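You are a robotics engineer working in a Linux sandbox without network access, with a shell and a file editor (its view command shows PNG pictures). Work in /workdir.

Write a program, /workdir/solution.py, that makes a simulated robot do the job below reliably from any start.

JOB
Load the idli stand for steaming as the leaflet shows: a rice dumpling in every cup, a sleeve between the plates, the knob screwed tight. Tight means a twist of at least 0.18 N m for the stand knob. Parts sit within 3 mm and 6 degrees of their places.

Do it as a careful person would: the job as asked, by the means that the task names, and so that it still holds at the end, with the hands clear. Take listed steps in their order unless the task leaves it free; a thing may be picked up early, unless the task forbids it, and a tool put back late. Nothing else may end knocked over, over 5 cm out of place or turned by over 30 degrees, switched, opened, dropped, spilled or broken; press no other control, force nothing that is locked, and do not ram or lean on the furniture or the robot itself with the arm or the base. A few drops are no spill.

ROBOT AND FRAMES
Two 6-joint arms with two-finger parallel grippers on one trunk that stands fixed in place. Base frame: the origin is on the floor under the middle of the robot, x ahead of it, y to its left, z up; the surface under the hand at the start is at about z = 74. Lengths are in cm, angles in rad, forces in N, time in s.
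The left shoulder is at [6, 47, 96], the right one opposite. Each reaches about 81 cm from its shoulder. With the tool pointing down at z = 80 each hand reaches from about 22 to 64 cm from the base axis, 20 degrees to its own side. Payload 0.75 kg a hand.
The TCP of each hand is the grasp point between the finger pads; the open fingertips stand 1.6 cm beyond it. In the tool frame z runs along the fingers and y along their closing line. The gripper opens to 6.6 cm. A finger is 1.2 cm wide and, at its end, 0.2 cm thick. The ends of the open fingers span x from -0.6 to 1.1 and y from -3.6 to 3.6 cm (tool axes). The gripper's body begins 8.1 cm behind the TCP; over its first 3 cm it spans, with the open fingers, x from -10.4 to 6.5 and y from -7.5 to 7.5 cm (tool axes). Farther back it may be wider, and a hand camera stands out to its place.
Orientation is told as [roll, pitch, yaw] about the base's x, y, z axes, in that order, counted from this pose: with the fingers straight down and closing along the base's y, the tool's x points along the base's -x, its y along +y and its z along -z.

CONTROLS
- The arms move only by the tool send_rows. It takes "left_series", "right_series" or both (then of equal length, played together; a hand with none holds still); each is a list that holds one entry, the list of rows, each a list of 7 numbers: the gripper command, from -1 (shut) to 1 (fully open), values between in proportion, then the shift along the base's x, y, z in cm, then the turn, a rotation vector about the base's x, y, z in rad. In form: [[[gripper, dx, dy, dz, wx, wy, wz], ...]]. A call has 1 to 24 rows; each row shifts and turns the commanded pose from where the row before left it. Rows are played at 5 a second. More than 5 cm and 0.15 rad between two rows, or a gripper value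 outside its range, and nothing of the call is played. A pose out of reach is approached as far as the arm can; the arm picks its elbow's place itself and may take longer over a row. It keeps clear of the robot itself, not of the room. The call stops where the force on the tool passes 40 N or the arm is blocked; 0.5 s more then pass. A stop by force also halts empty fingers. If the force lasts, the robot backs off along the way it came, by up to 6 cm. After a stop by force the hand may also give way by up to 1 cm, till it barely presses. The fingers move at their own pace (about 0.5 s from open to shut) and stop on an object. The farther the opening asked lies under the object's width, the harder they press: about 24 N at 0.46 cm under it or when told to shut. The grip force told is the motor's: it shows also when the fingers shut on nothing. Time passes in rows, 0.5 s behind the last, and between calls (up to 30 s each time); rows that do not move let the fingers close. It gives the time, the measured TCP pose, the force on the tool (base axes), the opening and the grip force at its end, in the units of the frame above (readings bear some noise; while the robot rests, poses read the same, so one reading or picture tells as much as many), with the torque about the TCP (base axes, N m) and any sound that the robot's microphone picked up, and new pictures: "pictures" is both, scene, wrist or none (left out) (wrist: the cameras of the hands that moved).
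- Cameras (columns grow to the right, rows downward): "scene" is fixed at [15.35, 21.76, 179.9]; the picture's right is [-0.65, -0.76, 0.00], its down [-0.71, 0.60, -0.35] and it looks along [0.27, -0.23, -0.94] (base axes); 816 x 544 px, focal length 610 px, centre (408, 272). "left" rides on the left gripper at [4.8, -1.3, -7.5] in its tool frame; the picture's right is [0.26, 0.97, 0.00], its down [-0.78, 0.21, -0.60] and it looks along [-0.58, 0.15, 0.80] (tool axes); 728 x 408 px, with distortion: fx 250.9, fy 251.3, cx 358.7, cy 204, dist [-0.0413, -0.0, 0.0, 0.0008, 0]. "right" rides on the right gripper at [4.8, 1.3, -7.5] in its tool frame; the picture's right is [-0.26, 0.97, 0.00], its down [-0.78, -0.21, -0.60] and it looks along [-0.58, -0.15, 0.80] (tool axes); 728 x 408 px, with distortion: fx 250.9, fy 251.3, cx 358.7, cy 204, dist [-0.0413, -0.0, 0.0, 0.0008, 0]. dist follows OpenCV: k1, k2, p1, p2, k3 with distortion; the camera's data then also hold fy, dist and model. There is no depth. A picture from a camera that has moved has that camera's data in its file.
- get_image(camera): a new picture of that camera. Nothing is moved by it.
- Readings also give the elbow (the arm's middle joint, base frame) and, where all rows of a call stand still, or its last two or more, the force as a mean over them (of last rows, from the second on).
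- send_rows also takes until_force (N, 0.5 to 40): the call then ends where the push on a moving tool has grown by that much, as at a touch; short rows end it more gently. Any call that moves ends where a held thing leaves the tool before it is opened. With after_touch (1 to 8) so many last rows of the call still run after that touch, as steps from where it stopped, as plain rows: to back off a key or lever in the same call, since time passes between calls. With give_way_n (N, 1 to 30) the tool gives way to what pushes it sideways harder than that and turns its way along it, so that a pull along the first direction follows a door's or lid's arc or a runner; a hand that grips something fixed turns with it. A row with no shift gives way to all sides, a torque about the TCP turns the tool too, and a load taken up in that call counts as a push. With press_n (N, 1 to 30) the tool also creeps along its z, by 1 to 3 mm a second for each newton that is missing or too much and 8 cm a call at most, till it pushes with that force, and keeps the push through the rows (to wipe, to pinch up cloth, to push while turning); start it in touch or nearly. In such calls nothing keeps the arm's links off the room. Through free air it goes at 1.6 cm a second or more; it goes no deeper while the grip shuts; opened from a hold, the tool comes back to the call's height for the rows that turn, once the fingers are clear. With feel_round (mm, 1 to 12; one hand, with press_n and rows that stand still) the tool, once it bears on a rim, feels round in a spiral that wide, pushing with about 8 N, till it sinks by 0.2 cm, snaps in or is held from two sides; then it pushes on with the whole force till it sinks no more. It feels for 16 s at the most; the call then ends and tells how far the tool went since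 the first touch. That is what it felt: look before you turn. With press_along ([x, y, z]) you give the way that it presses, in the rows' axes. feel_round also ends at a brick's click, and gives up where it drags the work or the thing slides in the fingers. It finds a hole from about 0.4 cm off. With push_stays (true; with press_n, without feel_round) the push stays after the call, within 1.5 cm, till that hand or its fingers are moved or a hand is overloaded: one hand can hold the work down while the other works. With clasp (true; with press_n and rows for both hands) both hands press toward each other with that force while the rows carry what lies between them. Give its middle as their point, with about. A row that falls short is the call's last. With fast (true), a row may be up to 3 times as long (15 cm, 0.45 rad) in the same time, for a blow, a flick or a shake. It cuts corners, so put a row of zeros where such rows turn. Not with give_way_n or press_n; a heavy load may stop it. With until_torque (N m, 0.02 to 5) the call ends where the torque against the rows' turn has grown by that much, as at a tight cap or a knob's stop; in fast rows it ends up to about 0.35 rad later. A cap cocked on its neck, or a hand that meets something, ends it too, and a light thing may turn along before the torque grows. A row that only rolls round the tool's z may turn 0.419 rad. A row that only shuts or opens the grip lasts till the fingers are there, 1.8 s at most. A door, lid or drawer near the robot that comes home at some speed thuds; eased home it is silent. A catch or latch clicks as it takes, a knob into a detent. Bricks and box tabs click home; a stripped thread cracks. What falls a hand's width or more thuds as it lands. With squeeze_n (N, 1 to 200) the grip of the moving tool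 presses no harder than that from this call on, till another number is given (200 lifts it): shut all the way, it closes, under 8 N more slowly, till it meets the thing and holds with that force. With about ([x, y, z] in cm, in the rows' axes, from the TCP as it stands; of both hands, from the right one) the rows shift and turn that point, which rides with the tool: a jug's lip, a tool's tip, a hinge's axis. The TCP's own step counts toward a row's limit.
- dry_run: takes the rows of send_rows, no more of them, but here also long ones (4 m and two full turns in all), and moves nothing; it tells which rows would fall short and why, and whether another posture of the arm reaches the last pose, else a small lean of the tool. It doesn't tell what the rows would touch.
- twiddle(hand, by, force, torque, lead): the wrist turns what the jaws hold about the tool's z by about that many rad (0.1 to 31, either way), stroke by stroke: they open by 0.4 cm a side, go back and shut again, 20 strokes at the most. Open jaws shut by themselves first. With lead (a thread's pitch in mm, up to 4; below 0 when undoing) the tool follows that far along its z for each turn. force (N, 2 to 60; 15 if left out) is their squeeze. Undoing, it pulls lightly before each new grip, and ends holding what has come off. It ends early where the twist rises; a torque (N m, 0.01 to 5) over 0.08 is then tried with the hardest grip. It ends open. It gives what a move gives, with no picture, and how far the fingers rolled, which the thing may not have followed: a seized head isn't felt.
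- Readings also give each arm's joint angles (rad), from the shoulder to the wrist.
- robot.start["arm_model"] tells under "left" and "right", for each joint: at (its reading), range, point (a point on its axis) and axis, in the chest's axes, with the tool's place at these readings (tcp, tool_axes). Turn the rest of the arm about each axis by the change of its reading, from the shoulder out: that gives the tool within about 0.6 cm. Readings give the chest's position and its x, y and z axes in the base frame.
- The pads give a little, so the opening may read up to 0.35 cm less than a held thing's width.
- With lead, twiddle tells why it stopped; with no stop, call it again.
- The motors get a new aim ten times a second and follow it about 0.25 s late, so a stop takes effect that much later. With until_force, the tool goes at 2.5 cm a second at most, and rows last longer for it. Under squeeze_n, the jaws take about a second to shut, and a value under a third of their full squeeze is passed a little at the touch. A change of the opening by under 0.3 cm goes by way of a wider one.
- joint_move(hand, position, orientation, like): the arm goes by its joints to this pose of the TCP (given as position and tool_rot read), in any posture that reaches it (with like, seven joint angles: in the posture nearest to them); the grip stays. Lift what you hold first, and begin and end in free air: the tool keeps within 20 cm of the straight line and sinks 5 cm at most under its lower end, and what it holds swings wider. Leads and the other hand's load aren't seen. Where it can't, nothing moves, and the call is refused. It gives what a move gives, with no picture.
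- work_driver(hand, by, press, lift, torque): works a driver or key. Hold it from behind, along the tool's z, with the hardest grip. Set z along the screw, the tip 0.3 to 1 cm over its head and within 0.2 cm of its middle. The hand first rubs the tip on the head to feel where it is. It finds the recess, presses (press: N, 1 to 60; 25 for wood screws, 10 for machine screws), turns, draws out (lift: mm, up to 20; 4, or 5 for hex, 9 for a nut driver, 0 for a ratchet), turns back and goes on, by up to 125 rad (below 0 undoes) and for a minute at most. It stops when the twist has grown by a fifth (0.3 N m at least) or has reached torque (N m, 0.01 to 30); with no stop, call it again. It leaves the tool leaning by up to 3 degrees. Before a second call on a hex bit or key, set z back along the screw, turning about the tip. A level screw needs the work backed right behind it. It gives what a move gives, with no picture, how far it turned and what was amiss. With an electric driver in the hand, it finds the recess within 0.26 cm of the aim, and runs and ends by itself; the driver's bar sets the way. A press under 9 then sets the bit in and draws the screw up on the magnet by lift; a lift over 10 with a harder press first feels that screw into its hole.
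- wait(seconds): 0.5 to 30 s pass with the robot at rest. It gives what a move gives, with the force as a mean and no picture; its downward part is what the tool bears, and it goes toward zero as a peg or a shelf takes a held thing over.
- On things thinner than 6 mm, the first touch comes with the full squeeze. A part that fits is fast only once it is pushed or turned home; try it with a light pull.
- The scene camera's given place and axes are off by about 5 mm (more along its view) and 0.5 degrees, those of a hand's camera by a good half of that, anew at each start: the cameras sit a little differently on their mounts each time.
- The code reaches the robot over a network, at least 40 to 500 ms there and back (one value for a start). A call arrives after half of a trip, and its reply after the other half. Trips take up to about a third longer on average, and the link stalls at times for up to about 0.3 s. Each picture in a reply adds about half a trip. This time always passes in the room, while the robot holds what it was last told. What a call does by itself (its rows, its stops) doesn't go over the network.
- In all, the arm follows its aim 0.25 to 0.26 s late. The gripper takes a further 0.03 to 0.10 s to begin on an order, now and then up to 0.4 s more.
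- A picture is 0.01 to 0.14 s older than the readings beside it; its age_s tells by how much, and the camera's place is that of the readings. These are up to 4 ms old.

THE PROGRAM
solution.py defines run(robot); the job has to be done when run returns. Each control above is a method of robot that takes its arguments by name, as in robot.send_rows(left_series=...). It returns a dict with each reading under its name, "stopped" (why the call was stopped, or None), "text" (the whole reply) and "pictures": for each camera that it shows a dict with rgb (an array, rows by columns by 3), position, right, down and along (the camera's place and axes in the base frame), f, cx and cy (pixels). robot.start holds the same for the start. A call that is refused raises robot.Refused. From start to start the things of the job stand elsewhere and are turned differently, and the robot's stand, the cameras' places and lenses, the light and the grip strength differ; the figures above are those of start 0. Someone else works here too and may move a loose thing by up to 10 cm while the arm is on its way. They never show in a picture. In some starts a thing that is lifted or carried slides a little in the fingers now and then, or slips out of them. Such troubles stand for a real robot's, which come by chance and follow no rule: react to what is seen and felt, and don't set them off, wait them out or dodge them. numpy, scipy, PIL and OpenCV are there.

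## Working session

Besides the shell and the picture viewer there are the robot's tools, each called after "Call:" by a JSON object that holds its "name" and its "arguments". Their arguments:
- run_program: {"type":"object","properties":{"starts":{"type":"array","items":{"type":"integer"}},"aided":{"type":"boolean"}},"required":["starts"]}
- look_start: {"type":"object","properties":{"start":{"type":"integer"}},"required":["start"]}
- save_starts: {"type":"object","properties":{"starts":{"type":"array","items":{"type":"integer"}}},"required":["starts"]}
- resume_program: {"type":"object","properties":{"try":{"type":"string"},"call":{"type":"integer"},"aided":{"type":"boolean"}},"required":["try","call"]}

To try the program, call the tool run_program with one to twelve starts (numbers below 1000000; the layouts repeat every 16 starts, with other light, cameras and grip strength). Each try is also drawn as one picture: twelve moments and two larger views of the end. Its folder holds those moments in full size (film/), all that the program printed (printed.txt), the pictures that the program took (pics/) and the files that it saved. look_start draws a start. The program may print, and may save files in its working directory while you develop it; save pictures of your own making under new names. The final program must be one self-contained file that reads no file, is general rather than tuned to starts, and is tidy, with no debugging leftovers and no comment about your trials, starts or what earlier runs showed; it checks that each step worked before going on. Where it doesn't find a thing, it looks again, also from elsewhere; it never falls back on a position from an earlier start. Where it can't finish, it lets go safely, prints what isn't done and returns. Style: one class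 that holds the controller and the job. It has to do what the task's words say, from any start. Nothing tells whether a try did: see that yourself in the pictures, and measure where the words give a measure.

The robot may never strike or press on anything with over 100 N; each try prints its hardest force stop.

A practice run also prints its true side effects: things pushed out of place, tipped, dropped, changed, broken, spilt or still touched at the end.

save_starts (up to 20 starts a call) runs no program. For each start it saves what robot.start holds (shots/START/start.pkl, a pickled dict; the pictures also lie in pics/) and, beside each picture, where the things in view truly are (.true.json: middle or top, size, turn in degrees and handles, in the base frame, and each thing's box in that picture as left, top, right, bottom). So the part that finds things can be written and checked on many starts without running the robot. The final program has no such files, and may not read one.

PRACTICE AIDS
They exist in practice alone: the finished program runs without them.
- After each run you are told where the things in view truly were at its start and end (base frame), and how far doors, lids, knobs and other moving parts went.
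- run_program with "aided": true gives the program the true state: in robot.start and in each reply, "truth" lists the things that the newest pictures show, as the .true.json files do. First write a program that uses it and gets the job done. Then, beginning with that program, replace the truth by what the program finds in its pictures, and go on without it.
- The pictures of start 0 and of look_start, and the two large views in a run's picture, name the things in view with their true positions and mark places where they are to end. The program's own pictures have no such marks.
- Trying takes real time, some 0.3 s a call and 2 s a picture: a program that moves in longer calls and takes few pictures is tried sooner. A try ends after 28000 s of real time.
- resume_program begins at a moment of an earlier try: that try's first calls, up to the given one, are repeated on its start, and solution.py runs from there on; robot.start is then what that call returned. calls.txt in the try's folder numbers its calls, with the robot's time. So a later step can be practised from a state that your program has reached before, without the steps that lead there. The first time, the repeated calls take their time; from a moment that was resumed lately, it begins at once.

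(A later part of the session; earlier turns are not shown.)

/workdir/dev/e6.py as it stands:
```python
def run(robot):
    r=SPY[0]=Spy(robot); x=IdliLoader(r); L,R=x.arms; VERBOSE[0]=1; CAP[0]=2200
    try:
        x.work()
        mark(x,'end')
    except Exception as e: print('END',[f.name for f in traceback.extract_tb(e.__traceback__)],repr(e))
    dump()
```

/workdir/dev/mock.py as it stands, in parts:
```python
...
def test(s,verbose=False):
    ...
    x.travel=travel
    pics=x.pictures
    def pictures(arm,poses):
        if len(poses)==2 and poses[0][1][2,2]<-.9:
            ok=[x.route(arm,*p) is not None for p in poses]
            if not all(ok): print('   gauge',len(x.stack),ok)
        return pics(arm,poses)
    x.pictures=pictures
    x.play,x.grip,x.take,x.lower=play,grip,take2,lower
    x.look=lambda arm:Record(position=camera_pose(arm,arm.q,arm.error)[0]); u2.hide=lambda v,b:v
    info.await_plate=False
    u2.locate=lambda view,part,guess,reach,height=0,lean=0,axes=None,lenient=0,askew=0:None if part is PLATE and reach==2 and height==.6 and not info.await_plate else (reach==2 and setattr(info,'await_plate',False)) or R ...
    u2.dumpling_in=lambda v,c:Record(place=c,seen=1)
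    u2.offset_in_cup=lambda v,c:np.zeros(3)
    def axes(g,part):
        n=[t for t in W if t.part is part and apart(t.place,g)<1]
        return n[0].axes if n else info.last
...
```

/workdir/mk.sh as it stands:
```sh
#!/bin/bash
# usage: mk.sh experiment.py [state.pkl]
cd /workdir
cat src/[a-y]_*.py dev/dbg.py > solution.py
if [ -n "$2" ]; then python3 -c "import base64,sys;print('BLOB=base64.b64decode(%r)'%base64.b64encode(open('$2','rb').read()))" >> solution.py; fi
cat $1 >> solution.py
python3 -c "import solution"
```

```bash
cd /workdir && sed -n 261,560p src/e_job.py
```

```text
    def stand_up(self, dumpling):
        """Looks from all round at a dumpling that was displaced, and turns it over unless it stands on its foot."""
        arm, middle = self.right, middle_of(dumpling)
        self.park(self.left)
        self.grip(arm, OPEN)
        others = [hull for t in without(self.loose, [dumpling]) for hull in hulls_of(t)]
        views = [hide(view, others) for view in self.views(arm, middle, 33, 5.5, range(-150, 151, 60))]
        found = dumpling_pose(views, middle)
        if found:
            vars(dumpling).update(vars(found))
        if not dumpling.sound:
            self.turnings += 1
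            self.put_right([dumpling])

    def fetch(self, part, tilts):
        """Takes a sleeve or the knob upright into the right hand, with one of these tilts; gives the attitude."""
        for _ in range(6):
            things = self.seek(part)
            options = [(*self.best_attitude(self.right, t, tilts), t) for t in things if upright(t.axes)]
            ease, R, thing = max(options, key=lambda option: option[0], default=(-1, None, None))
            if ease > 0:
                self.take(self.right, thing, R)
                return R
            self.put_right(things)
        raise RuntimeError(f"the {part.name} is not to be got at")

    # ------------------------------------------------------------ what is on the stand

    def on_stand(self, part):
        return [t for t in self.stack if t.part is part]

    def unstack(self, things):
        self.stack = without(self.stack, things)

    def awaits_plate(self):
        return len(self.on_stand(PLATE)) == len(self.on_stand(SLEEVE))

    def rod_top(self):
        return self.stand.place + ROD_TOP * UP

    def seat(self):
        """Where the next part comes to rest on the rod."""
        height = COLLAR_TOP + HUB_TOP * len(self.on_stand(PLATE)) + SLEEVE_TOP * len(self.on_stand(SLEEVE))
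        return self.stand.place + height * UP

    def shift_stand(self, place):
        shift = np.r_[(place - self.stand.place)[:2], 0]
        for t in self.stack + [self.stand]:
            t.place = t.place + shift

    def cups(self):
        """Where dumplings sit in the upper plate, the farthest from the right arm first."""
        return sorted(cups_of(self.on_stand(PLATE)[-1]), key=lambda cup: -apart(cup, self.right.shoulder))

    def cup_at(self, place):
        return min(self.cups(), key=lambda cup: apart(cup, place))

    def upper_load(self):
        """The parts that are on the upper plate."""
        return [t for t in self.stack if t.place[2] > self.on_stand(PLATE)[-1].place[2]]

    def empty_cups(self):
        return [cup for cup in self.cups() if all(apart(cup, t.place) > 2.5 for t in self.upper_load())]

    def off_centre(self):
        """The dumplings on the upper plate that lie too far from the middles of their cups."""
        limit = 0.18 if self.touch_ups < 10 and not self.on_stand(KNOB) else 0.26 if self.touch_ups < 16 else 1.0
        return [t for t in self.upper_load() if t.part is DUMPLING and apart(t.place, self.cup_at(t.place)) > limit]

    def wanted_yaw(self, below):
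        """The turn of a plate: the lowest has no cup behind the rod for the right hand, the others are staggered."""
        if not below:
            return bearing(self.stand.place - self.right.shoulder) + TAU / 8
        yaws = [bearing(t.axes[:, 0]) + (len(below) - k) * TAU / 8 for k, t in enumerate(below)]
        return yaws[0] + np.mean([wrap(yaw - yaws[0], TAU / 4) for yaw in yaws])

    def stagger_error(self):
        """How far the upper plate is turned from sitting staggered on those below."""
        *below, plate = self.on_stand(PLATE)
        return wrap(bearing(plate.axes[:, 0]) - self.wanted_yaw(below), TAU / 4) if below else 0.0

    def update_stand(self, found):
        """Notes the stand's place and turn from a sighting of its upper plate."""
        plates = self.on_stand(PLATE)
        plate = plates[-1]
        as_one = apart(found.place, plate.place) > 0.8 or len(plates) == self.settled
        self.shift_stand(found.place)
        turn = rz(wrap(bearing(found.axes[:, 0]) - bearing(plate.axes[:, 0]), TAU / 4))
        for t in self.stack if as_one else self.upper_load() + [plate]:
            t.place, t.axes = plate.place + turn @ (t.place - plate.place), turn @ t.axes

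    def locate_plate(self, view, reach):
        """The upper plate as a picture shows it, or None."""
        plate = self.on_stand(PLATE)[-1]
        hands = [in_hand(arm) for arm in self.arms if arm.held]
        view = hide(view, [hull for t in self.upper_load() + hands for hull in hulls_of(t)])
        tries = (locate(view, PLATE, plate.place, reach, 0.5, 0.01, axes) for axes in (plate.axes, None))
        return max((f for f in tries if f and abs(f.place[2] - plate.place[2]) < 1),
                   key=lambda f: f.quality, default=None)

    def find_stand(self, view):
        """Notes the stand's place from a picture of its upper plate; gives how much too high things show."""
        found = self.locate_plate(view, 1.2)
        if found is None:
            raise RuntimeError("the stand is not where it was")
        self.update_stand(found)
        return found.place[2] - self.on_stand(PLATE)[-1].place[2]

    def trace_stand(self, view):
        """Looks all over a picture for the upper plate, in case the loaded stand was moved."""
        plate = self.on_stand(PLATE)[-1]
        found = min(survey(view, PLATE, plate.place[2]), key=lambda f: apart(f.place, plate.place), default=None)
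        if found and 1.5 < apart(found.place, plate.place) < 13:
            self.update_stand(found)

    def sits(self, view, part, place, rise):
        """The part as it is seen at about a place, or None; rise is how much too high this picture shows things."""
        shown = place + rise * UP
        if part is SLEEVE:
            return make_thing(part, place) if has_sleeve(view, shown) else None
        if part is KNOB:
            height = knob_height(view, shown)
            return make_thing(part, place + max(height, 0) * UP) if height is not None and -0.7 < height < 1.2 else None
        nearer = [t for t in self.on_stand(KNOB) if norm(t.place - view.position) < norm(place - view.position)]
        found = dumpling_in(hide(view, [hull for t in nearer for hull in hulls_of(t)]), shown)
        return found and make_thing(part, place, sound=any(t.sound for t in self.stack if norm(t.place - place) < 1))

    def gauge_cups(self):
        """Measures from straight above how each dumpling on the upper plate lies in its cup."""
        arm, plate = self.right, self.on_stand(PLATE)[-1]
        eye = np.r_[plate.place[:2], max(self.rod_top()[2] + 14, plate.place[2] + 21.5)]
        attitudes = [attitude(bearing(eye - arm.shoulder) + deg(turn), deg(-20)) for turn in (-125, 125)]
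        waiting = [t for t in self.upper_load() if t.part is DUMPLING]
        self.grip(arm, OPEN)
        for view in self.pictures(arm, [(eye - R @ arm.lens_place, R) for R in attitudes]):
            found = self.locate_plate(view, 1.5)
            for dumpling in waiting if found else []:
                cup = self.cup_at(dumpling.place)
                offset = offset_in_cup(view, min(cups_of(found), key=lambda other: apart(other, cup)))
                if offset is not None:
                    dumpling.place = cup + offset
                    waiting = without(waiting, [dumpling])
            if not waiting:
                return

    def review(self, *expected):
        """Looks at the stand, from more sides if need be, and notes what is on its upper plate."""
        self.park(self.left)
        self.stack += expected
        seen, doubtful = [], None
        for view in self.views(self.right, self.seat() - 1.5 * UP, 32, 18, (-35, 35, 0)):
            if self.awaits_plate():
                found = locate(view, PLATE, self.seat(), 2.0, 0.6)
                if found and abs(found.place[2] - self.seat()[2]) < 1:
                    self.stack.append(make_thing(PLATE, self.seat(), found.axes))
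            if not self.stack:
                found = locate(view, STAND, self.stand.place, 2.0, 0.6)
                if found:
                    return self.shift_stand(found.place)
                continue
            found, plate = self.locate_plate(view, 2.0), self.on_stand(PLATE)[-1]
            if found is None:
                self.trace_stand(view)
                continue
            self.update_stand(found)
            places = [(DUMPLING, cup) for cup in self.cups()]
            if self.settled == len(self.on_stand(PLATE)):
                places.append((SLEEVE if self.settled < PLATE.count else KNOB, plate.place + HUB_TOP * UP))
            for part, place in places:
                thing = all(apart(place, t.place) > 2.5 for t in seen) and self.sits(view, part, place,
                                                                                     found.place[2] - plate.place[2])
                if thing:
                    self.unstack([t for t in self.upper_load() if apart(t.place, place) < 2.5])
                    self.stack.append(thing)
                    seen.append(thing)
            doubtful = without(self.upper_load(), seen)
            if not doubtful:
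                return None if self.empty_cups() or self.awaits_plate() else self.gauge_cups()
        if doubtful is None:
            if not self.stack:
                self.forget(self.stand)
            raise RuntimeError("the stand is not where it was")
        self.unstack(doubtful)
        raise RuntimeError(f"a {doubtful[0].part.name} is not seen in its place")

    # ------------------------------------------------------------ putting parts on the rod

    def watch_plate(self, arm):
        """The level shift that brings the held plate over the rod, as the other hand sees it from two sides."""
        top, held, sides, offsets = self.rod_top(), in_hand(arm), [], []
        for view in self.views(self.other(arm), top - 0.5 * UP, 56, 14, (-35, 35, 0, -50, 50)):
            found = locate(view, PLATE, held.place, 0.9, 0.5, 0.01, held.axes, lenient=True)
            rod = found and locate_rod(hide(view, hulls_of(found)), self.stand.place, self.seat()[2] - TABLE)
            if rod:
                sides.append(heading(bearing(top - view.position) + TAU / 4)[:2])
                offsets.append(sides[-1] @ (rod.place - found.place)[:2])
                if len(sides) > 1 and np.linalg.svd(sides)[1][1] > 0.5:
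                    return np.r_[np.linalg.lstsq(np.array(sides), offsets, rcond=None)[0], 0]
        raise RuntimeError("the rod's end is not to be seen from two sides")

    def hover(self, arm, R, back=0.0):
        """Brings the held part above the rod, or so much short of it."""
        place = self.rod_top() + 2.5 * UP - back * heading(bearing(R[:, 2]))
        self.travel(arm, place - R @ arm.held.offset, R)

    def aim_plate(self, arm, R):
        """Holds a plate level and rightly turned over the rod; gives the rod's top and the attitude."""
        self.hover(arm, R)
        self.inspect(arm)
        yaw = bearing(in_hand(arm).axes[:, 0])
        R = rz(yaw + wrap(self.wanted_yaw(self.on_stand(PLATE)) - yaw, TAU / 4)) @ arm.held.turn.T
        self.carry(arm, self.rod_top() + 1.8 * UP, R, speed=5.0, within=0.2, relax=True)
        return np.r_[(in_hand(arm).place + self.watch_plate(arm))[:2], self.rod_top()[2]], R

    def aim_sleeve(self, arm, R):
        """Holds a sleeve upright over the rod; gives the rod's top and the attitude."""
        self.hover(arm, R, back=3 + self.rod_top()[2] - self.seat()[2])
        before = self.stand.place
        rise = self.find_stand(self.inspect(arm))
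        if apart(before, self.stand.place) < 0.6:
            self.shift_stand(before)
        R = rz(bearing((R @ arm.held.turn)[:, 0])) @ arm.held.turn.T
        self.carry(arm, self.rod_top() + 1.6 * UP, R, speed=5.0, within=0.2, relax=True)
        rod = locate_rod(self.inspect(arm), self.stand.place, self.seat()[2] - TABLE)
        if rod is None or apart(rod.place, self.stand.place) > 0.6:
            raise RuntimeError("the rod is not where it was")
        return rod.place + rise * UP, R

    def push_down(self, arm, R, top, depths):
        """Slides the held part down the rod to these depths below its top; False where it sticks."""
        self.carry(arm, top + 0.6 * UP, R, speed=2.0, within=0.1)
        for depth in depths:
            self.carry(arm, top - depth * UP, R, speed=1.5 if depth < 2 else 4.0, learn=False)
            if in_hand(arm).place[2] > top[2] - depth + (0.6 if depth < 1.2 else 0.9):
                return False
        return True

    def nudges(self, R):
        """The small shifts with which a part is tried on the rod, one after the other."""
        along = bearing(R[:, 2] - R[:, 0])
        return [0 * UP] + [0.16 * heading(along + deg(angle)) for angle in (0, 180, 90, -90)] + [0 * UP]

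    def slide_on(self, arm, R, aim):
        """Puts the held part on the rod and down on the stack."""
        for nudge in self.nudges(R):
            top, R = aim(arm, R)
            way = self.rod_top()[2] - self.seat()[2] + 0.1
            if self.push_down(arm, R, top + nudge, [1.0, *np.linspace(1.8, way, int(way / 3) + 2)]):
                return self.release(arm)
            self.carry(arm, top + 2.5 * UP, R, speed=4.0, learn=False)
        raise RuntimeError(f"the {arm.held.part.name} does not go on the rod")

    def grip_knob(self, arm):
        """Winds the open hand back and grips the knob on the wrist's axis, lest turning it rock the stand.
        Two pictures half a turn apart cancel the camera's own error."""
        knob, places = self.on_stand(KNOB)[0], []
        for angle in (TAU / 2 - STROKE, -STROKE):
            self.roll(arm, angle)
            found = locate(self.look(arm), KNOB, knob.place, 0.8, 0.5, lenient=True)
            places += [found.place] if found else []
        self.shift_stand(np.mean(places, axis=0) if len(places) == 2 else arm.p)
        R = attitude(bearing(-arm.R[:, 0]), 0)
        self.move(arm, grasp_point(knob, R), R, speed=2.0, within=0.07, relax=True)
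        self.grip(arm, 0, squeeze_n=KNOB.squeeze)
        arm.gripped = KNOB.width
        if abs(arm.width - KNOB.width) > 0.4:
            raise RuntimeError("the knob was not gripped well")

    # ------------------------------------------------------------ the steps of the job

    def prepare(self):
        for arm in self.arms:
            self.jump(arm, joints_for(arm, *self.rest_pose(arm)))
        self.calibrate()
        self.take_stock()
        self.ready = True

    def bring_stand(self):
        """Carries the stand by its rod to where both arms reach it."""
        arm, stand = self.left, self.seek(STAND)[0]
        self.take(arm, stand, self.best_attitude(arm, stand, [48], (-30, -40, -20, 30))[1])
        for place in (vec(SITE[0] + 1, stand.place[1], TABLE), SITE):
            R = attitude(bearing(place - arm.shoulder) - deg(30), deg(48))
            self.travel(arm, place + 3 * UP - R @ arm.held.offset, R)
            self.carry(arm, place + 3 * UP, R, within=0.6)
        self.lower(arm, SITE, R, first=2.5)
        self.loose.append(make_thing(STAND, SITE))
        self.release(arm, 3.0)
        self.review()

    def add_plate(self):
        """Holds a plate by two flats of its eight-sided hub, so that its turn in the hand stays."""
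        arm, count, self.touch_ups = self.left, len(self.on_stand(PLATE)), 0
        plate = min(self.seek(PLATE), key=lambda t: apart(t.place, arm.shoulder))
        wanted, handy = self.wanted_yaw(self.on_stand(PLATE)), bearing(self.stand.place - arm.shoulder) - deg(40)
        last = handy + wrap(wanted + TAU / 16 - handy, TAU / 8)
        first = last + bearing(plate.axes[:, 0]) - wanted - bearing(plate.place - arm.shoulder)
        turn = math.degrees(wrap(first + deg(40), TAU / 4)) - 40
        options = [self.best_attitude(arm, plate, [40], [turn + quarter]) for quarter in (0, 90, -90)]
        self.take(arm, plate, next((R for ease, R in options if ease > 1), options[0][1]))
```

```bash
cd /workdir && sed -n 561,800p src/e_job.py; cat src/z_run.py
```

```text
        self.slide_on(arm, attitude(last, deg(40)), self.aim_plate)
        self.review()
        if len(self.on_stand(PLATE)) == count:
            raise RuntimeError("the plate is not seen on the stand")

    def add_dumpling(self):
        arm, seat = self.right, make_thing(DUMPLING, self.empty_cups()[0] + DROP * UP)
        leaving = {tilt: self.best_attitude(arm, seat, [tilt], range(-120, 121, 10)) for tilt in (12, 20, 28, 36)}
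        for dumpling in sorted(self.seek(DUMPLING), key=lambda t: -t.place[0]):
            taking = {tilt: self.best_attitude(arm, dumpling, [tilt]) for tilt in leaving}
            tilt = max(leaving, key=lambda t: min(taking[t][0], leaving[t][0]) - 0.005 * t)
            if min(taking[tilt][0], leaving[tilt][0]) > 0:
                break
        else:
            return self.put_right(self.seek(DUMPLING))
        if self.unsound([dumpling]):
            return self.stand_up(dumpling)
        sound = dumpling.sound
        self.take(arm, dumpling, taking[tilt][1])
        R = leaving[tilt][1]
        self.travel(arm, seat.place + 3 * UP - R @ arm.held.offset, R)
        rise = self.find_stand(self.inspect(arm))
        cup = self.cup_at(seat.place)
        self.carry(arm, cup + (rise + DROP) * UP, R, speed=5.0, within=0.1, relax=True)
        self.release(arm, 0.9)
        self.stack.append(make_thing(DUMPLING, cup, sound=sound))
        if not self.empty_cups() or not dumpling_in(self.look(arm), cup + rise * UP):
            self.review()

    def grip_in_cup(self, dumpling):
        """Grips a dumpling above the rim of its cup; gives it as seen, and the attitude."""
        arm = self.right
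        self.unstack([dumpling])
        raised = make_thing(DUMPLING, dumpling.place + 0.5 * UP)
        R = self.best_attitude(arm, raised, (12, 20, 28), range(-120, 121, 10))[1]
        self.stack.append(dumpling)
        self.grip(arm, DUMPLING.width + 1.1)
        self.travel(arm, grasp_point(dumpling, R) - HOVER * R[:, 2], R)
        view = self.look(arm)
        found = locate(view, DUMPLING, dumpling.place, 0.8, 0.4, lenient=True, askew=not dumpling.sound)
        if found is None:
            rise = self.find_stand(view)
            found = make_thing(DUMPLING, dumpling.place + rise * UP)
        self.close_on(arm, found, R, higher=0.4)
        return found, R

    def centre_dumpling(self):
        """Slides a dumpling that lies off the middle of its cup to the middle."""
        arm, dumpling = self.right, self.off_centre()[0]
        shift = self.cup_at(dumpling.place) - dumpling.place
        self.touch_ups += 1
        found, R = self.grip_in_cup(dumpling)
        across = (found.place - arm.p) @ arm.R[:, 1] * arm.R[:, 1]
        self.move(arm, arm.p + across + shift + 0.1 * UP, R, speed=2.0, within=0.07, relax=True)
        self.release(arm, 0.9)
        self.review()

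    def lift_out(self):
        """Takes out a dumpling that fell into a cup, as the cup hides how it lies."""
        arm, dumpling = self.right, self.unsound(self.upper_load())[0]
        self.turnings += 1
        found, R = self.grip_in_cup(dumpling)
        self.unstack([dumpling])
        hold(arm, found)
        self.carry(arm, found.place + 3 * UP, R, speed=4.0)
        self.set_aside(arm)

    def turn_plate(self):
        """Turns the upper plate on the rod by its hub till it sits staggered."""
        arm, plate, error = self.right, self.on_stand(PLATE)[-1], self.stagger_error()
        self.touch_ups += 1
        own = bearing(plate.place - arm.shoulder)
        R = attitude(own + wrap(bearing(plate.axes[:, 0]) + TAU / 16 - own, TAU / 8), 0)
        self.grip(arm, PLATE.width + 1.2)
        self.travel(arm, grasp_point(plate, R) + HOVER * UP, R)
        self.close_on(arm, plate, R, higher=self.find_stand(self.look(arm)))
        self.move(arm, arm.p, rz(-error) @ arm.R, learn=False, relax=True)
        self.release(arm, 1.2)
        self.review()

    def add_sleeve(self):
        arm, self.settled = self.right, len(self.on_stand(PLATE))
        R = self.fetch(SLEEVE, (42, 45, 48, 51, 54))
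        R = attitude(bearing(self.stand.place - arm.shoulder) + deg(28), math.acos(-R[2, 2]))
        self.slide_on(arm, R, self.aim_sleeve)
        self.review(make_thing(SLEEVE, self.seat()))

    def add_knob(self):
        """Sets the knob on the rod from above and gives it a first turn."""
        arm, self.settled = self.right, PLATE.count
        self.fetch(KNOB, [0])
        R = attitude(bearing(self.stand.place - arm.shoulder) + deg(75), 0)
        for nudge in self.nudges(R):
            self.hover(arm, R)
            self.carry(arm, self.rod_top() + 1.2 * UP, R, speed=5.0, within=0.2, relax=True)
            top = self.find_stand(self.inspect(arm)) * UP + self.rod_top() + nudge
            if self.push_down(arm, R, top, [1.0]) and in_hand(arm).place[2] < top[2] - 0.35:
                arm.held = None
                self.stack.append(make_thing(KNOB, self.rod_top() - 0.65 * UP))
                self.roll(arm, STROKE)
                self.press(arm, 0)
                return self.release(arm, 1.0)
            self.carry(arm, top + 2.5 * UP, R, speed=4.0, learn=False)
        raise RuntimeError("the knob does not go on the rod")

    def tighten(self):
        """Screws the knob down and tight, bearing down on it so that the stand does not turn along."""
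        arm, knob = self.right, self.on_stand(KNOB)[0]
        R = attitude(bearing(self.stand.place - arm.shoulder), 0)
        self.grip(arm, KNOB.width + 1.6)
        self.travel(arm, grasp_point(knob, R) + HOVER * UP, R)
        self.find_stand(self.look(arm))
        self.move(arm, grasp_point(knob, R), R, speed=5.0, within=0.15, relax=True)
        self.grip_knob(arm)
        torques, turned = [0.0], 0.0
        while torques[-1] < TIGHT:
            if turned > 55 or sum(torque > SNUG for torque in torques) > 40:
                raise RuntimeError("the knob does not get tight")
            step, force = (0.15, 22) if max(torques[-2:]) > SNUG else (0.45, 10)
            if arm.q[5] + step > STROKE + 0.15:
                self.press(arm, 0)
                self.grip(arm, KNOB.width + 1.6)
                self.grip_knob(arm)
            self.press(arm, force)
            torques.append(self.roll(arm, arm.command[5] + step))
            turned += step
            knob.place[2] = max(knob.place[2] - PITCH * step / TAU, self.seat()[2])
        self.press(arm, 0)
        self.release(arm, 1.2)
        self.review()
        self.tight = self.on_stand(KNOB)[0].place[2] < self.seat()[2] + 0.35
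        if not self.tight:
            raise RuntimeError("the knob has not come down on the plate")

    # ------------------------------------------------------------ the job

    def next_step(self):
        """The leaflet's next step, judged by what is on the stand; None when all is done."""
        if not self.ready:
            return self.prepare
        if not self.placed():
            return self.bring_stand
        if self.awaits_plate():
            return self.add_plate
        if self.unsound(self.upper_load()):
            return self.lift_out
        if self.empty_cups():
            return self.add_dumpling
        if self.off_centre():
            return self.centre_dumpling
        if self.on_stand(KNOB):
            return None if self.tight else self.tighten
        if abs(self.stagger_error()) > deg(2.5 if self.touch_ups < 10 else 5):
            return self.turn_plate
        return self.add_sleeve if len(self.on_stand(PLATE)) < PLATE.count else self.add_knob

    def free(self, arm):
        """Brings a hand that met with trouble into free air, and puts down what it holds."""
        self.call("wait", seconds=0.5)
        arm.snags += 1
        if arm.held and (arm.width < 0.78 * arm.gripped or arm.snags > 3):
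            self.lost.append(in_hand(arm))
            arm.held = None
        arm.load *= bool(arm.held)
        if arm.held:
            at = in_hand(arm).place
            on_rod = self.stand and apart(at, self.stand.place) < 1.5
            way = max(TABLE + ROD_TOP + 1.5 - at[2] if on_rod else 0, 1.5) * UP
        else:
            self.grip(arm, max(arm.opening, min(arm.gripped + 1.5, OPEN)))
            way = -HOVER * arm.R[:, 2] * (self.gaps(arm, [arm.q])[0] < 3 or arm.p[2] < 85)
        if arm.adrift:
            count = int(norm(way)) + 1
            self.send(arm, [np.r_[way / count, 0, 0, 0]] * count)
            self.jump(arm, arm.q)
        elif norm(way):
            ends = [p for p in (arm.p + way, arm.p + 2 * UP) if joints_for(arm, p, arm.R) is not None]
            if ends:
                self.move(arm, ends[0], arm.R, speed=5.0, learn=False)
        if arm.held:
            self.set_aside(arm)

    def recover(self):
        """After trouble: frees the hands, and looks anew at the table and the stand."""
        for arm in self.arms:
            self.free(arm)
        self.take_stock()
        if self.placed():
            self.review()
        while self.lost:
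            thing = self.lost.pop()
            self.last_places[thing.part.name] = thing.place
            if self.missing(thing.part):
                self.search(thing.place, fallen=True)

    def attempt(self, step, *arguments):
        """Does a step; False if it met with trouble."""
        try:
            step(*arguments)
        except (RuntimeError, self.robot.Refused) as trouble:
            print(f"Trouble: {trouble}.")
            return False
        return True

    def work(self):
        """Does step after step, till all is done or nothing more has come on the stand for long."""
        step, most, idle, since = self.next_step(), 0, 0, self.clock
        while step and idle < 24 and self.clock - since < PATIENCE:
            step, idle = self.next_step() if self.attempt(step) else self.recover, idle + 1
            if len(self.stack) > most:
                most, idle, since = len(self.stack), 0, self.clock
        for arm in self.arms:
            if any(self.attempt(self.free, arm) for _ in range(3)):
                self.attempt(self.park, arm)
        self.report()

    def report(self):
        counts = {part.name: part.count - len(self.on_stand(part)) for part in (PLATE, DUMPLING, SLEEVE, KNOB)}
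        undone = [f"{name}s still to be put on: {count}" for name, count in counts.items() if count]
        cups = [cup for plate in self.on_stand(PLATE) for cup in cups_of(plate)]
        if any(min(norm(t.place - cup) for cup in cups) > 0.3 for t in self.on_stand(DUMPLING)):
            undone.append("a dumpling lies off the middle of its cup")
        if not all(t.sound for t in self.on_stand(DUMPLING)):
            undone.append("a dumpling may lie tilted")
        if not self.tight:
            undone.append("the knob is not screwed tight")
        print(f"Not done: {'; '.join(undone)}." if undone else "Done: the stand is loaded and its knob is tight.")


def run(robot):
    IdliLoader(robot).work()
```

```bash
cd /workdir && sed -i 's/x.play,x.grip,x.take,x.lower=play,grip,take2,lower/x.play,x.grip,x.take,x.lower=play,grip,take2,lower; x.check_way=lambda *a:None/' dev/mock.py && python3 dev/lint.py | grep -v "unused local"; python3 dev/mock.py "range(3)"; cat dev/dbg.py | head -80; cat dev/lg.sh; sed -i 's/CAP\[0\]=2200/CAP[0]=3200/' dev/e6.py; ./mk.sh dev/e6.py
```

```text
unused globals {'run'}
unused methods {'work', '__init__'} unknown attrs set()
long lines 0 lines 1928
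0 gap 1.25 add_dumpling7 time 536 cpu 5
1 gap 1.25 add_dumpling7 time 538 cpu 4
2 gap 1.25 add_dumpling7 time 536 cpu 5


import pickle, traceback, time, os, zlib, base64
np.set_printoptions(precision=2,suppress=True,linewidth=200)
import builtins
def print(*a,**k):
    with open('log.txt','a') as f: builtins.print(*a,file=f,**k)
    if a and str(a[0]).startswith(('Trouble','END','Not done','Done')): builtins.print('#%d'%SPY[0].n,*a,**k)
class Spy:
    def __init__(s,robot,n=0): s.r=robot; s.start=robot.start; s.Refused=robot.Refused; s.truth=robot.start.get('truth'); s.n=n; s.t=0; s.last=robot.start; s.tt={}
    def __getattr__(s,name):
        def f(**k):
            if s.t>CAP[0]: raise TimeoutError('cap')
            o=getattr(s.r,name)(**k); s.n+=1; s.t=o.get('time',s.t)
            if 'left_position' in o: s.last=o
            if 'truth' in o: s.truth=o['truth']
            extra=[l for l in o['text'].split('\n') if not l.startswith(('time','left_','right_','chest','taken','left joints allow','right joints allow','truth','stops so far'))]
            if o.get('stopped') or extra: print('  #%d %s'%(s.n,name),o.get('stopped'),extra)
            for t in s.truth or []:
                c=t['centre']
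                if t['name'] in('idli plate','idli stand') and apart(c,SITE)<2.5 and c[2]<87.6:
                    key=(t['name'],round(c[2])); old=s.tt.get(key)
                    if old and (abs(wrap(t['yaw']-old[2],360))>=2 or apart(c,old)>=0.2): print('   SHIFT #%d'%s.n,key,old,'->',(*c[:2],t['yaw']),[f.name for f in traceback.extract_stack() if f.name not in('f','send','call','play','follow','move','run')][-3:]); old=None
                    if not old: s.tt[key]=(*c[:2],t['yaw'])
            P=[t for t in s.truth or [] if t['name']=='idli plate' and apart(t['centre'],SITE)<4 and 87<t['centre'][2]<87.8]
            for t in P and s.truth or []:
                if 'dumpl' in t['name'] and abs(t['centre'][2]-87.7)<.25 and apart(t['centre'],P[0]['centre'])<5.3:
                    rel=rz(-deg(P[0]['yaw']-45))@(vec(*t['centre'])-P[0]['centre']); k=round(bearing(rel)/(TAU/4))%4; e=(rel-4.5*heading(k*TAU/4))[:2]; old=s.tt.get(('d',k))
                    if old is None or norm(e-old)>.15:
                        s.tt['d',k]=e
                        if old is not None: print('   DMOVE #%d'%s.n,k,old,'->',e,[f.name for f in traceback.extract_stack() if f.name not in('f','send','call','play','follow','move','run')][-3:])
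            if o.get('stopped') and 'left the tool' in o['stopped']: print('   SLIP',s.t,o['left_position'],o['right_position'])
            if TRACE[0] and name!='get_image':
                a,w=TRACE[0]; print('      #%d t=%.1f'%(s.n,s.t),o[a+'_position'],'w',o[a+'_grip_width'],o[a+'_finger_force'],'F',o[a+'_ft_force'],[(*t['centre'],t['yaw'],t['tilt']) for t in s.truth or [] if any(x in t['name'] for x in w) and apart(t['centre'],o[a+'_position'])<7])
            return o
        return f
CAP=[1350]; TRACE=[None]; SPY=[None]; VIEWS={}; FITS=[]; VERBOSE=[True]
def tr(job,name,near=None): return [(*t['centre'],t['yaw'],t['tilt']) for t in job.robot.truth or [] if name in t['name'] and (near is None or apart(t['centre'],near)<9)]
_mv=make_view
def make_view(picture,position,axes):
    v=_mv(picture,position,axes); v.n=SPY[0].n if SPY[0] else 0
    VIEWS[v.n]=(dict({k:picture[k] for k in picture if k!='rgb'},png=cv2.imencode('.png',picture['rgb'])[1]),position,axes); return v
def _log(view,name,guess,f,extra=()):
    FITS.append((view.n,name,guess,f and (f.place,f.axes,f.quality,f.seen),np.packbits(view.hidden),extra))
    if VERBOSE[0]: print('    #%d %s'%(view.n,name),guess,f and ('d',(f.place-guess).round(2).tolist(),'q %.2f seen %.2f'%(f.quality,f.seen),np.degrees(rotvec(f.axes)).round(1).tolist()))
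_loc=locate
def locate(view,part,guess,*a,**k):
    f=_loc(view,part,guess,*a,**k); _log(view,part.name,guess.copy(),f,(a,k)); return f
_rod=locate_rod
def locate_rod(view,foot,low):
    f=_rod(view,foot,low)
    if f: f.axes,f.seen=EYE,0
    _log(view,'rod',foot+ROD_TOP*UP,f,low); return f
def _wrap(name,show):
    g=getattr(IdliLoader,name)
    def f(self,*a,**k):
        r=g(self,*a,**k)
        if VERBOSE[0]: show(self,r,*a,**k)
        return r
    setattr(IdliLoader,name,f)
def _mvshow(s,r,arm,p,R,**k):
    if k.get('speed',8)<=5 and VERBOSE[0]>1: print('    #%d move'%s.robot.n,arm.name[0],p,'err',arm.p-p,np.degrees(rotvec(arm.R@R.T)).round(1),'F',s.robot.last[arm.name+'_ft_force'],'w',arm.width)
_wrap('move',_mvshow)
def _off(s,arm):
    st=tr(s,'idli stand'); return [vec(*t[:2])-st[0][:2] for t in tr(s,arm.held.part.name,SITE) if t[2]>90 and st and t[2]<97 and (arm.held.part is not PLATE or t[2]>91)]
_pd=IdliLoader.push_down
def push_down(s,arm,R,top,depths):
    c=s.carry; log=[]
    def carry(arm,place,R,**k):
        c(arm,place,R,**k); log.append('%.1f:%s%s'%(place[2]-top[2],(in_hand(arm).place-place).round(2),_off(s,arm) if len(log)<2 else ''))
    s.carry=carry
    try: r=_pd(s,arm,R,top,depths)
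    finally: del s.carry; print('   PUSH #%d'%s.robot.n,arm.held and arm.held.part.name,*log)
    print('   PUSHED',r); return r
IdliLoader.push_down=push_down
_wrap('roll',lambda s,r,arm,a,**k:print('   roll #%d %.2f'%(s.robot.n,arm.q[5]),arm.p,'M',s.robot.last['right_torque'][2],'F',s.robot.last['right_ft_force'],r,tr(s,'knob'),tr(s,'idli stand')))
_wrap('take',lambda s,r,arm,t,R:print('   took t=%.1f'%s.robot.t,t.part.name,t.place,'yaw %.0f tilt %.0f'%(np.degrees(bearing(R[:,2])),np.degrees(math.acos(-R[2,2]))),'w',arm.width,tr(s,t.part.name,t.place)))
_wrap('search',lambda s,r,spot,fallen=0:print('   searched #%d t=%.0f'%(s.robot.n,s.robot.t),spot,fallen,[(t.part.name,t.place,t.axes[:,2]) for t in s.loose if t.part in (SLEEVE,KNOB) or s.on_plate(t)],'missing',[s.missing(p) for p in PARTS.values()]))
_wrap('set_aside',lambda s,r,arm:print('   set aside #%d'%s.robot.n,s.loose[-1].part.name,s.loose[-1].place,tr(s,s.loose[-1].part.name,s.loose[-1].place)))
def _toff(s):
#!/bin/bash
grep -v "^T " runs/$1/log.txt | sed 's/array(//g; s/, \[0., 0., 1.\])//g; s/spacer //g; s/; the commanded pose.*//; s/  */ /g' | cut -c1-${2:-260}
```

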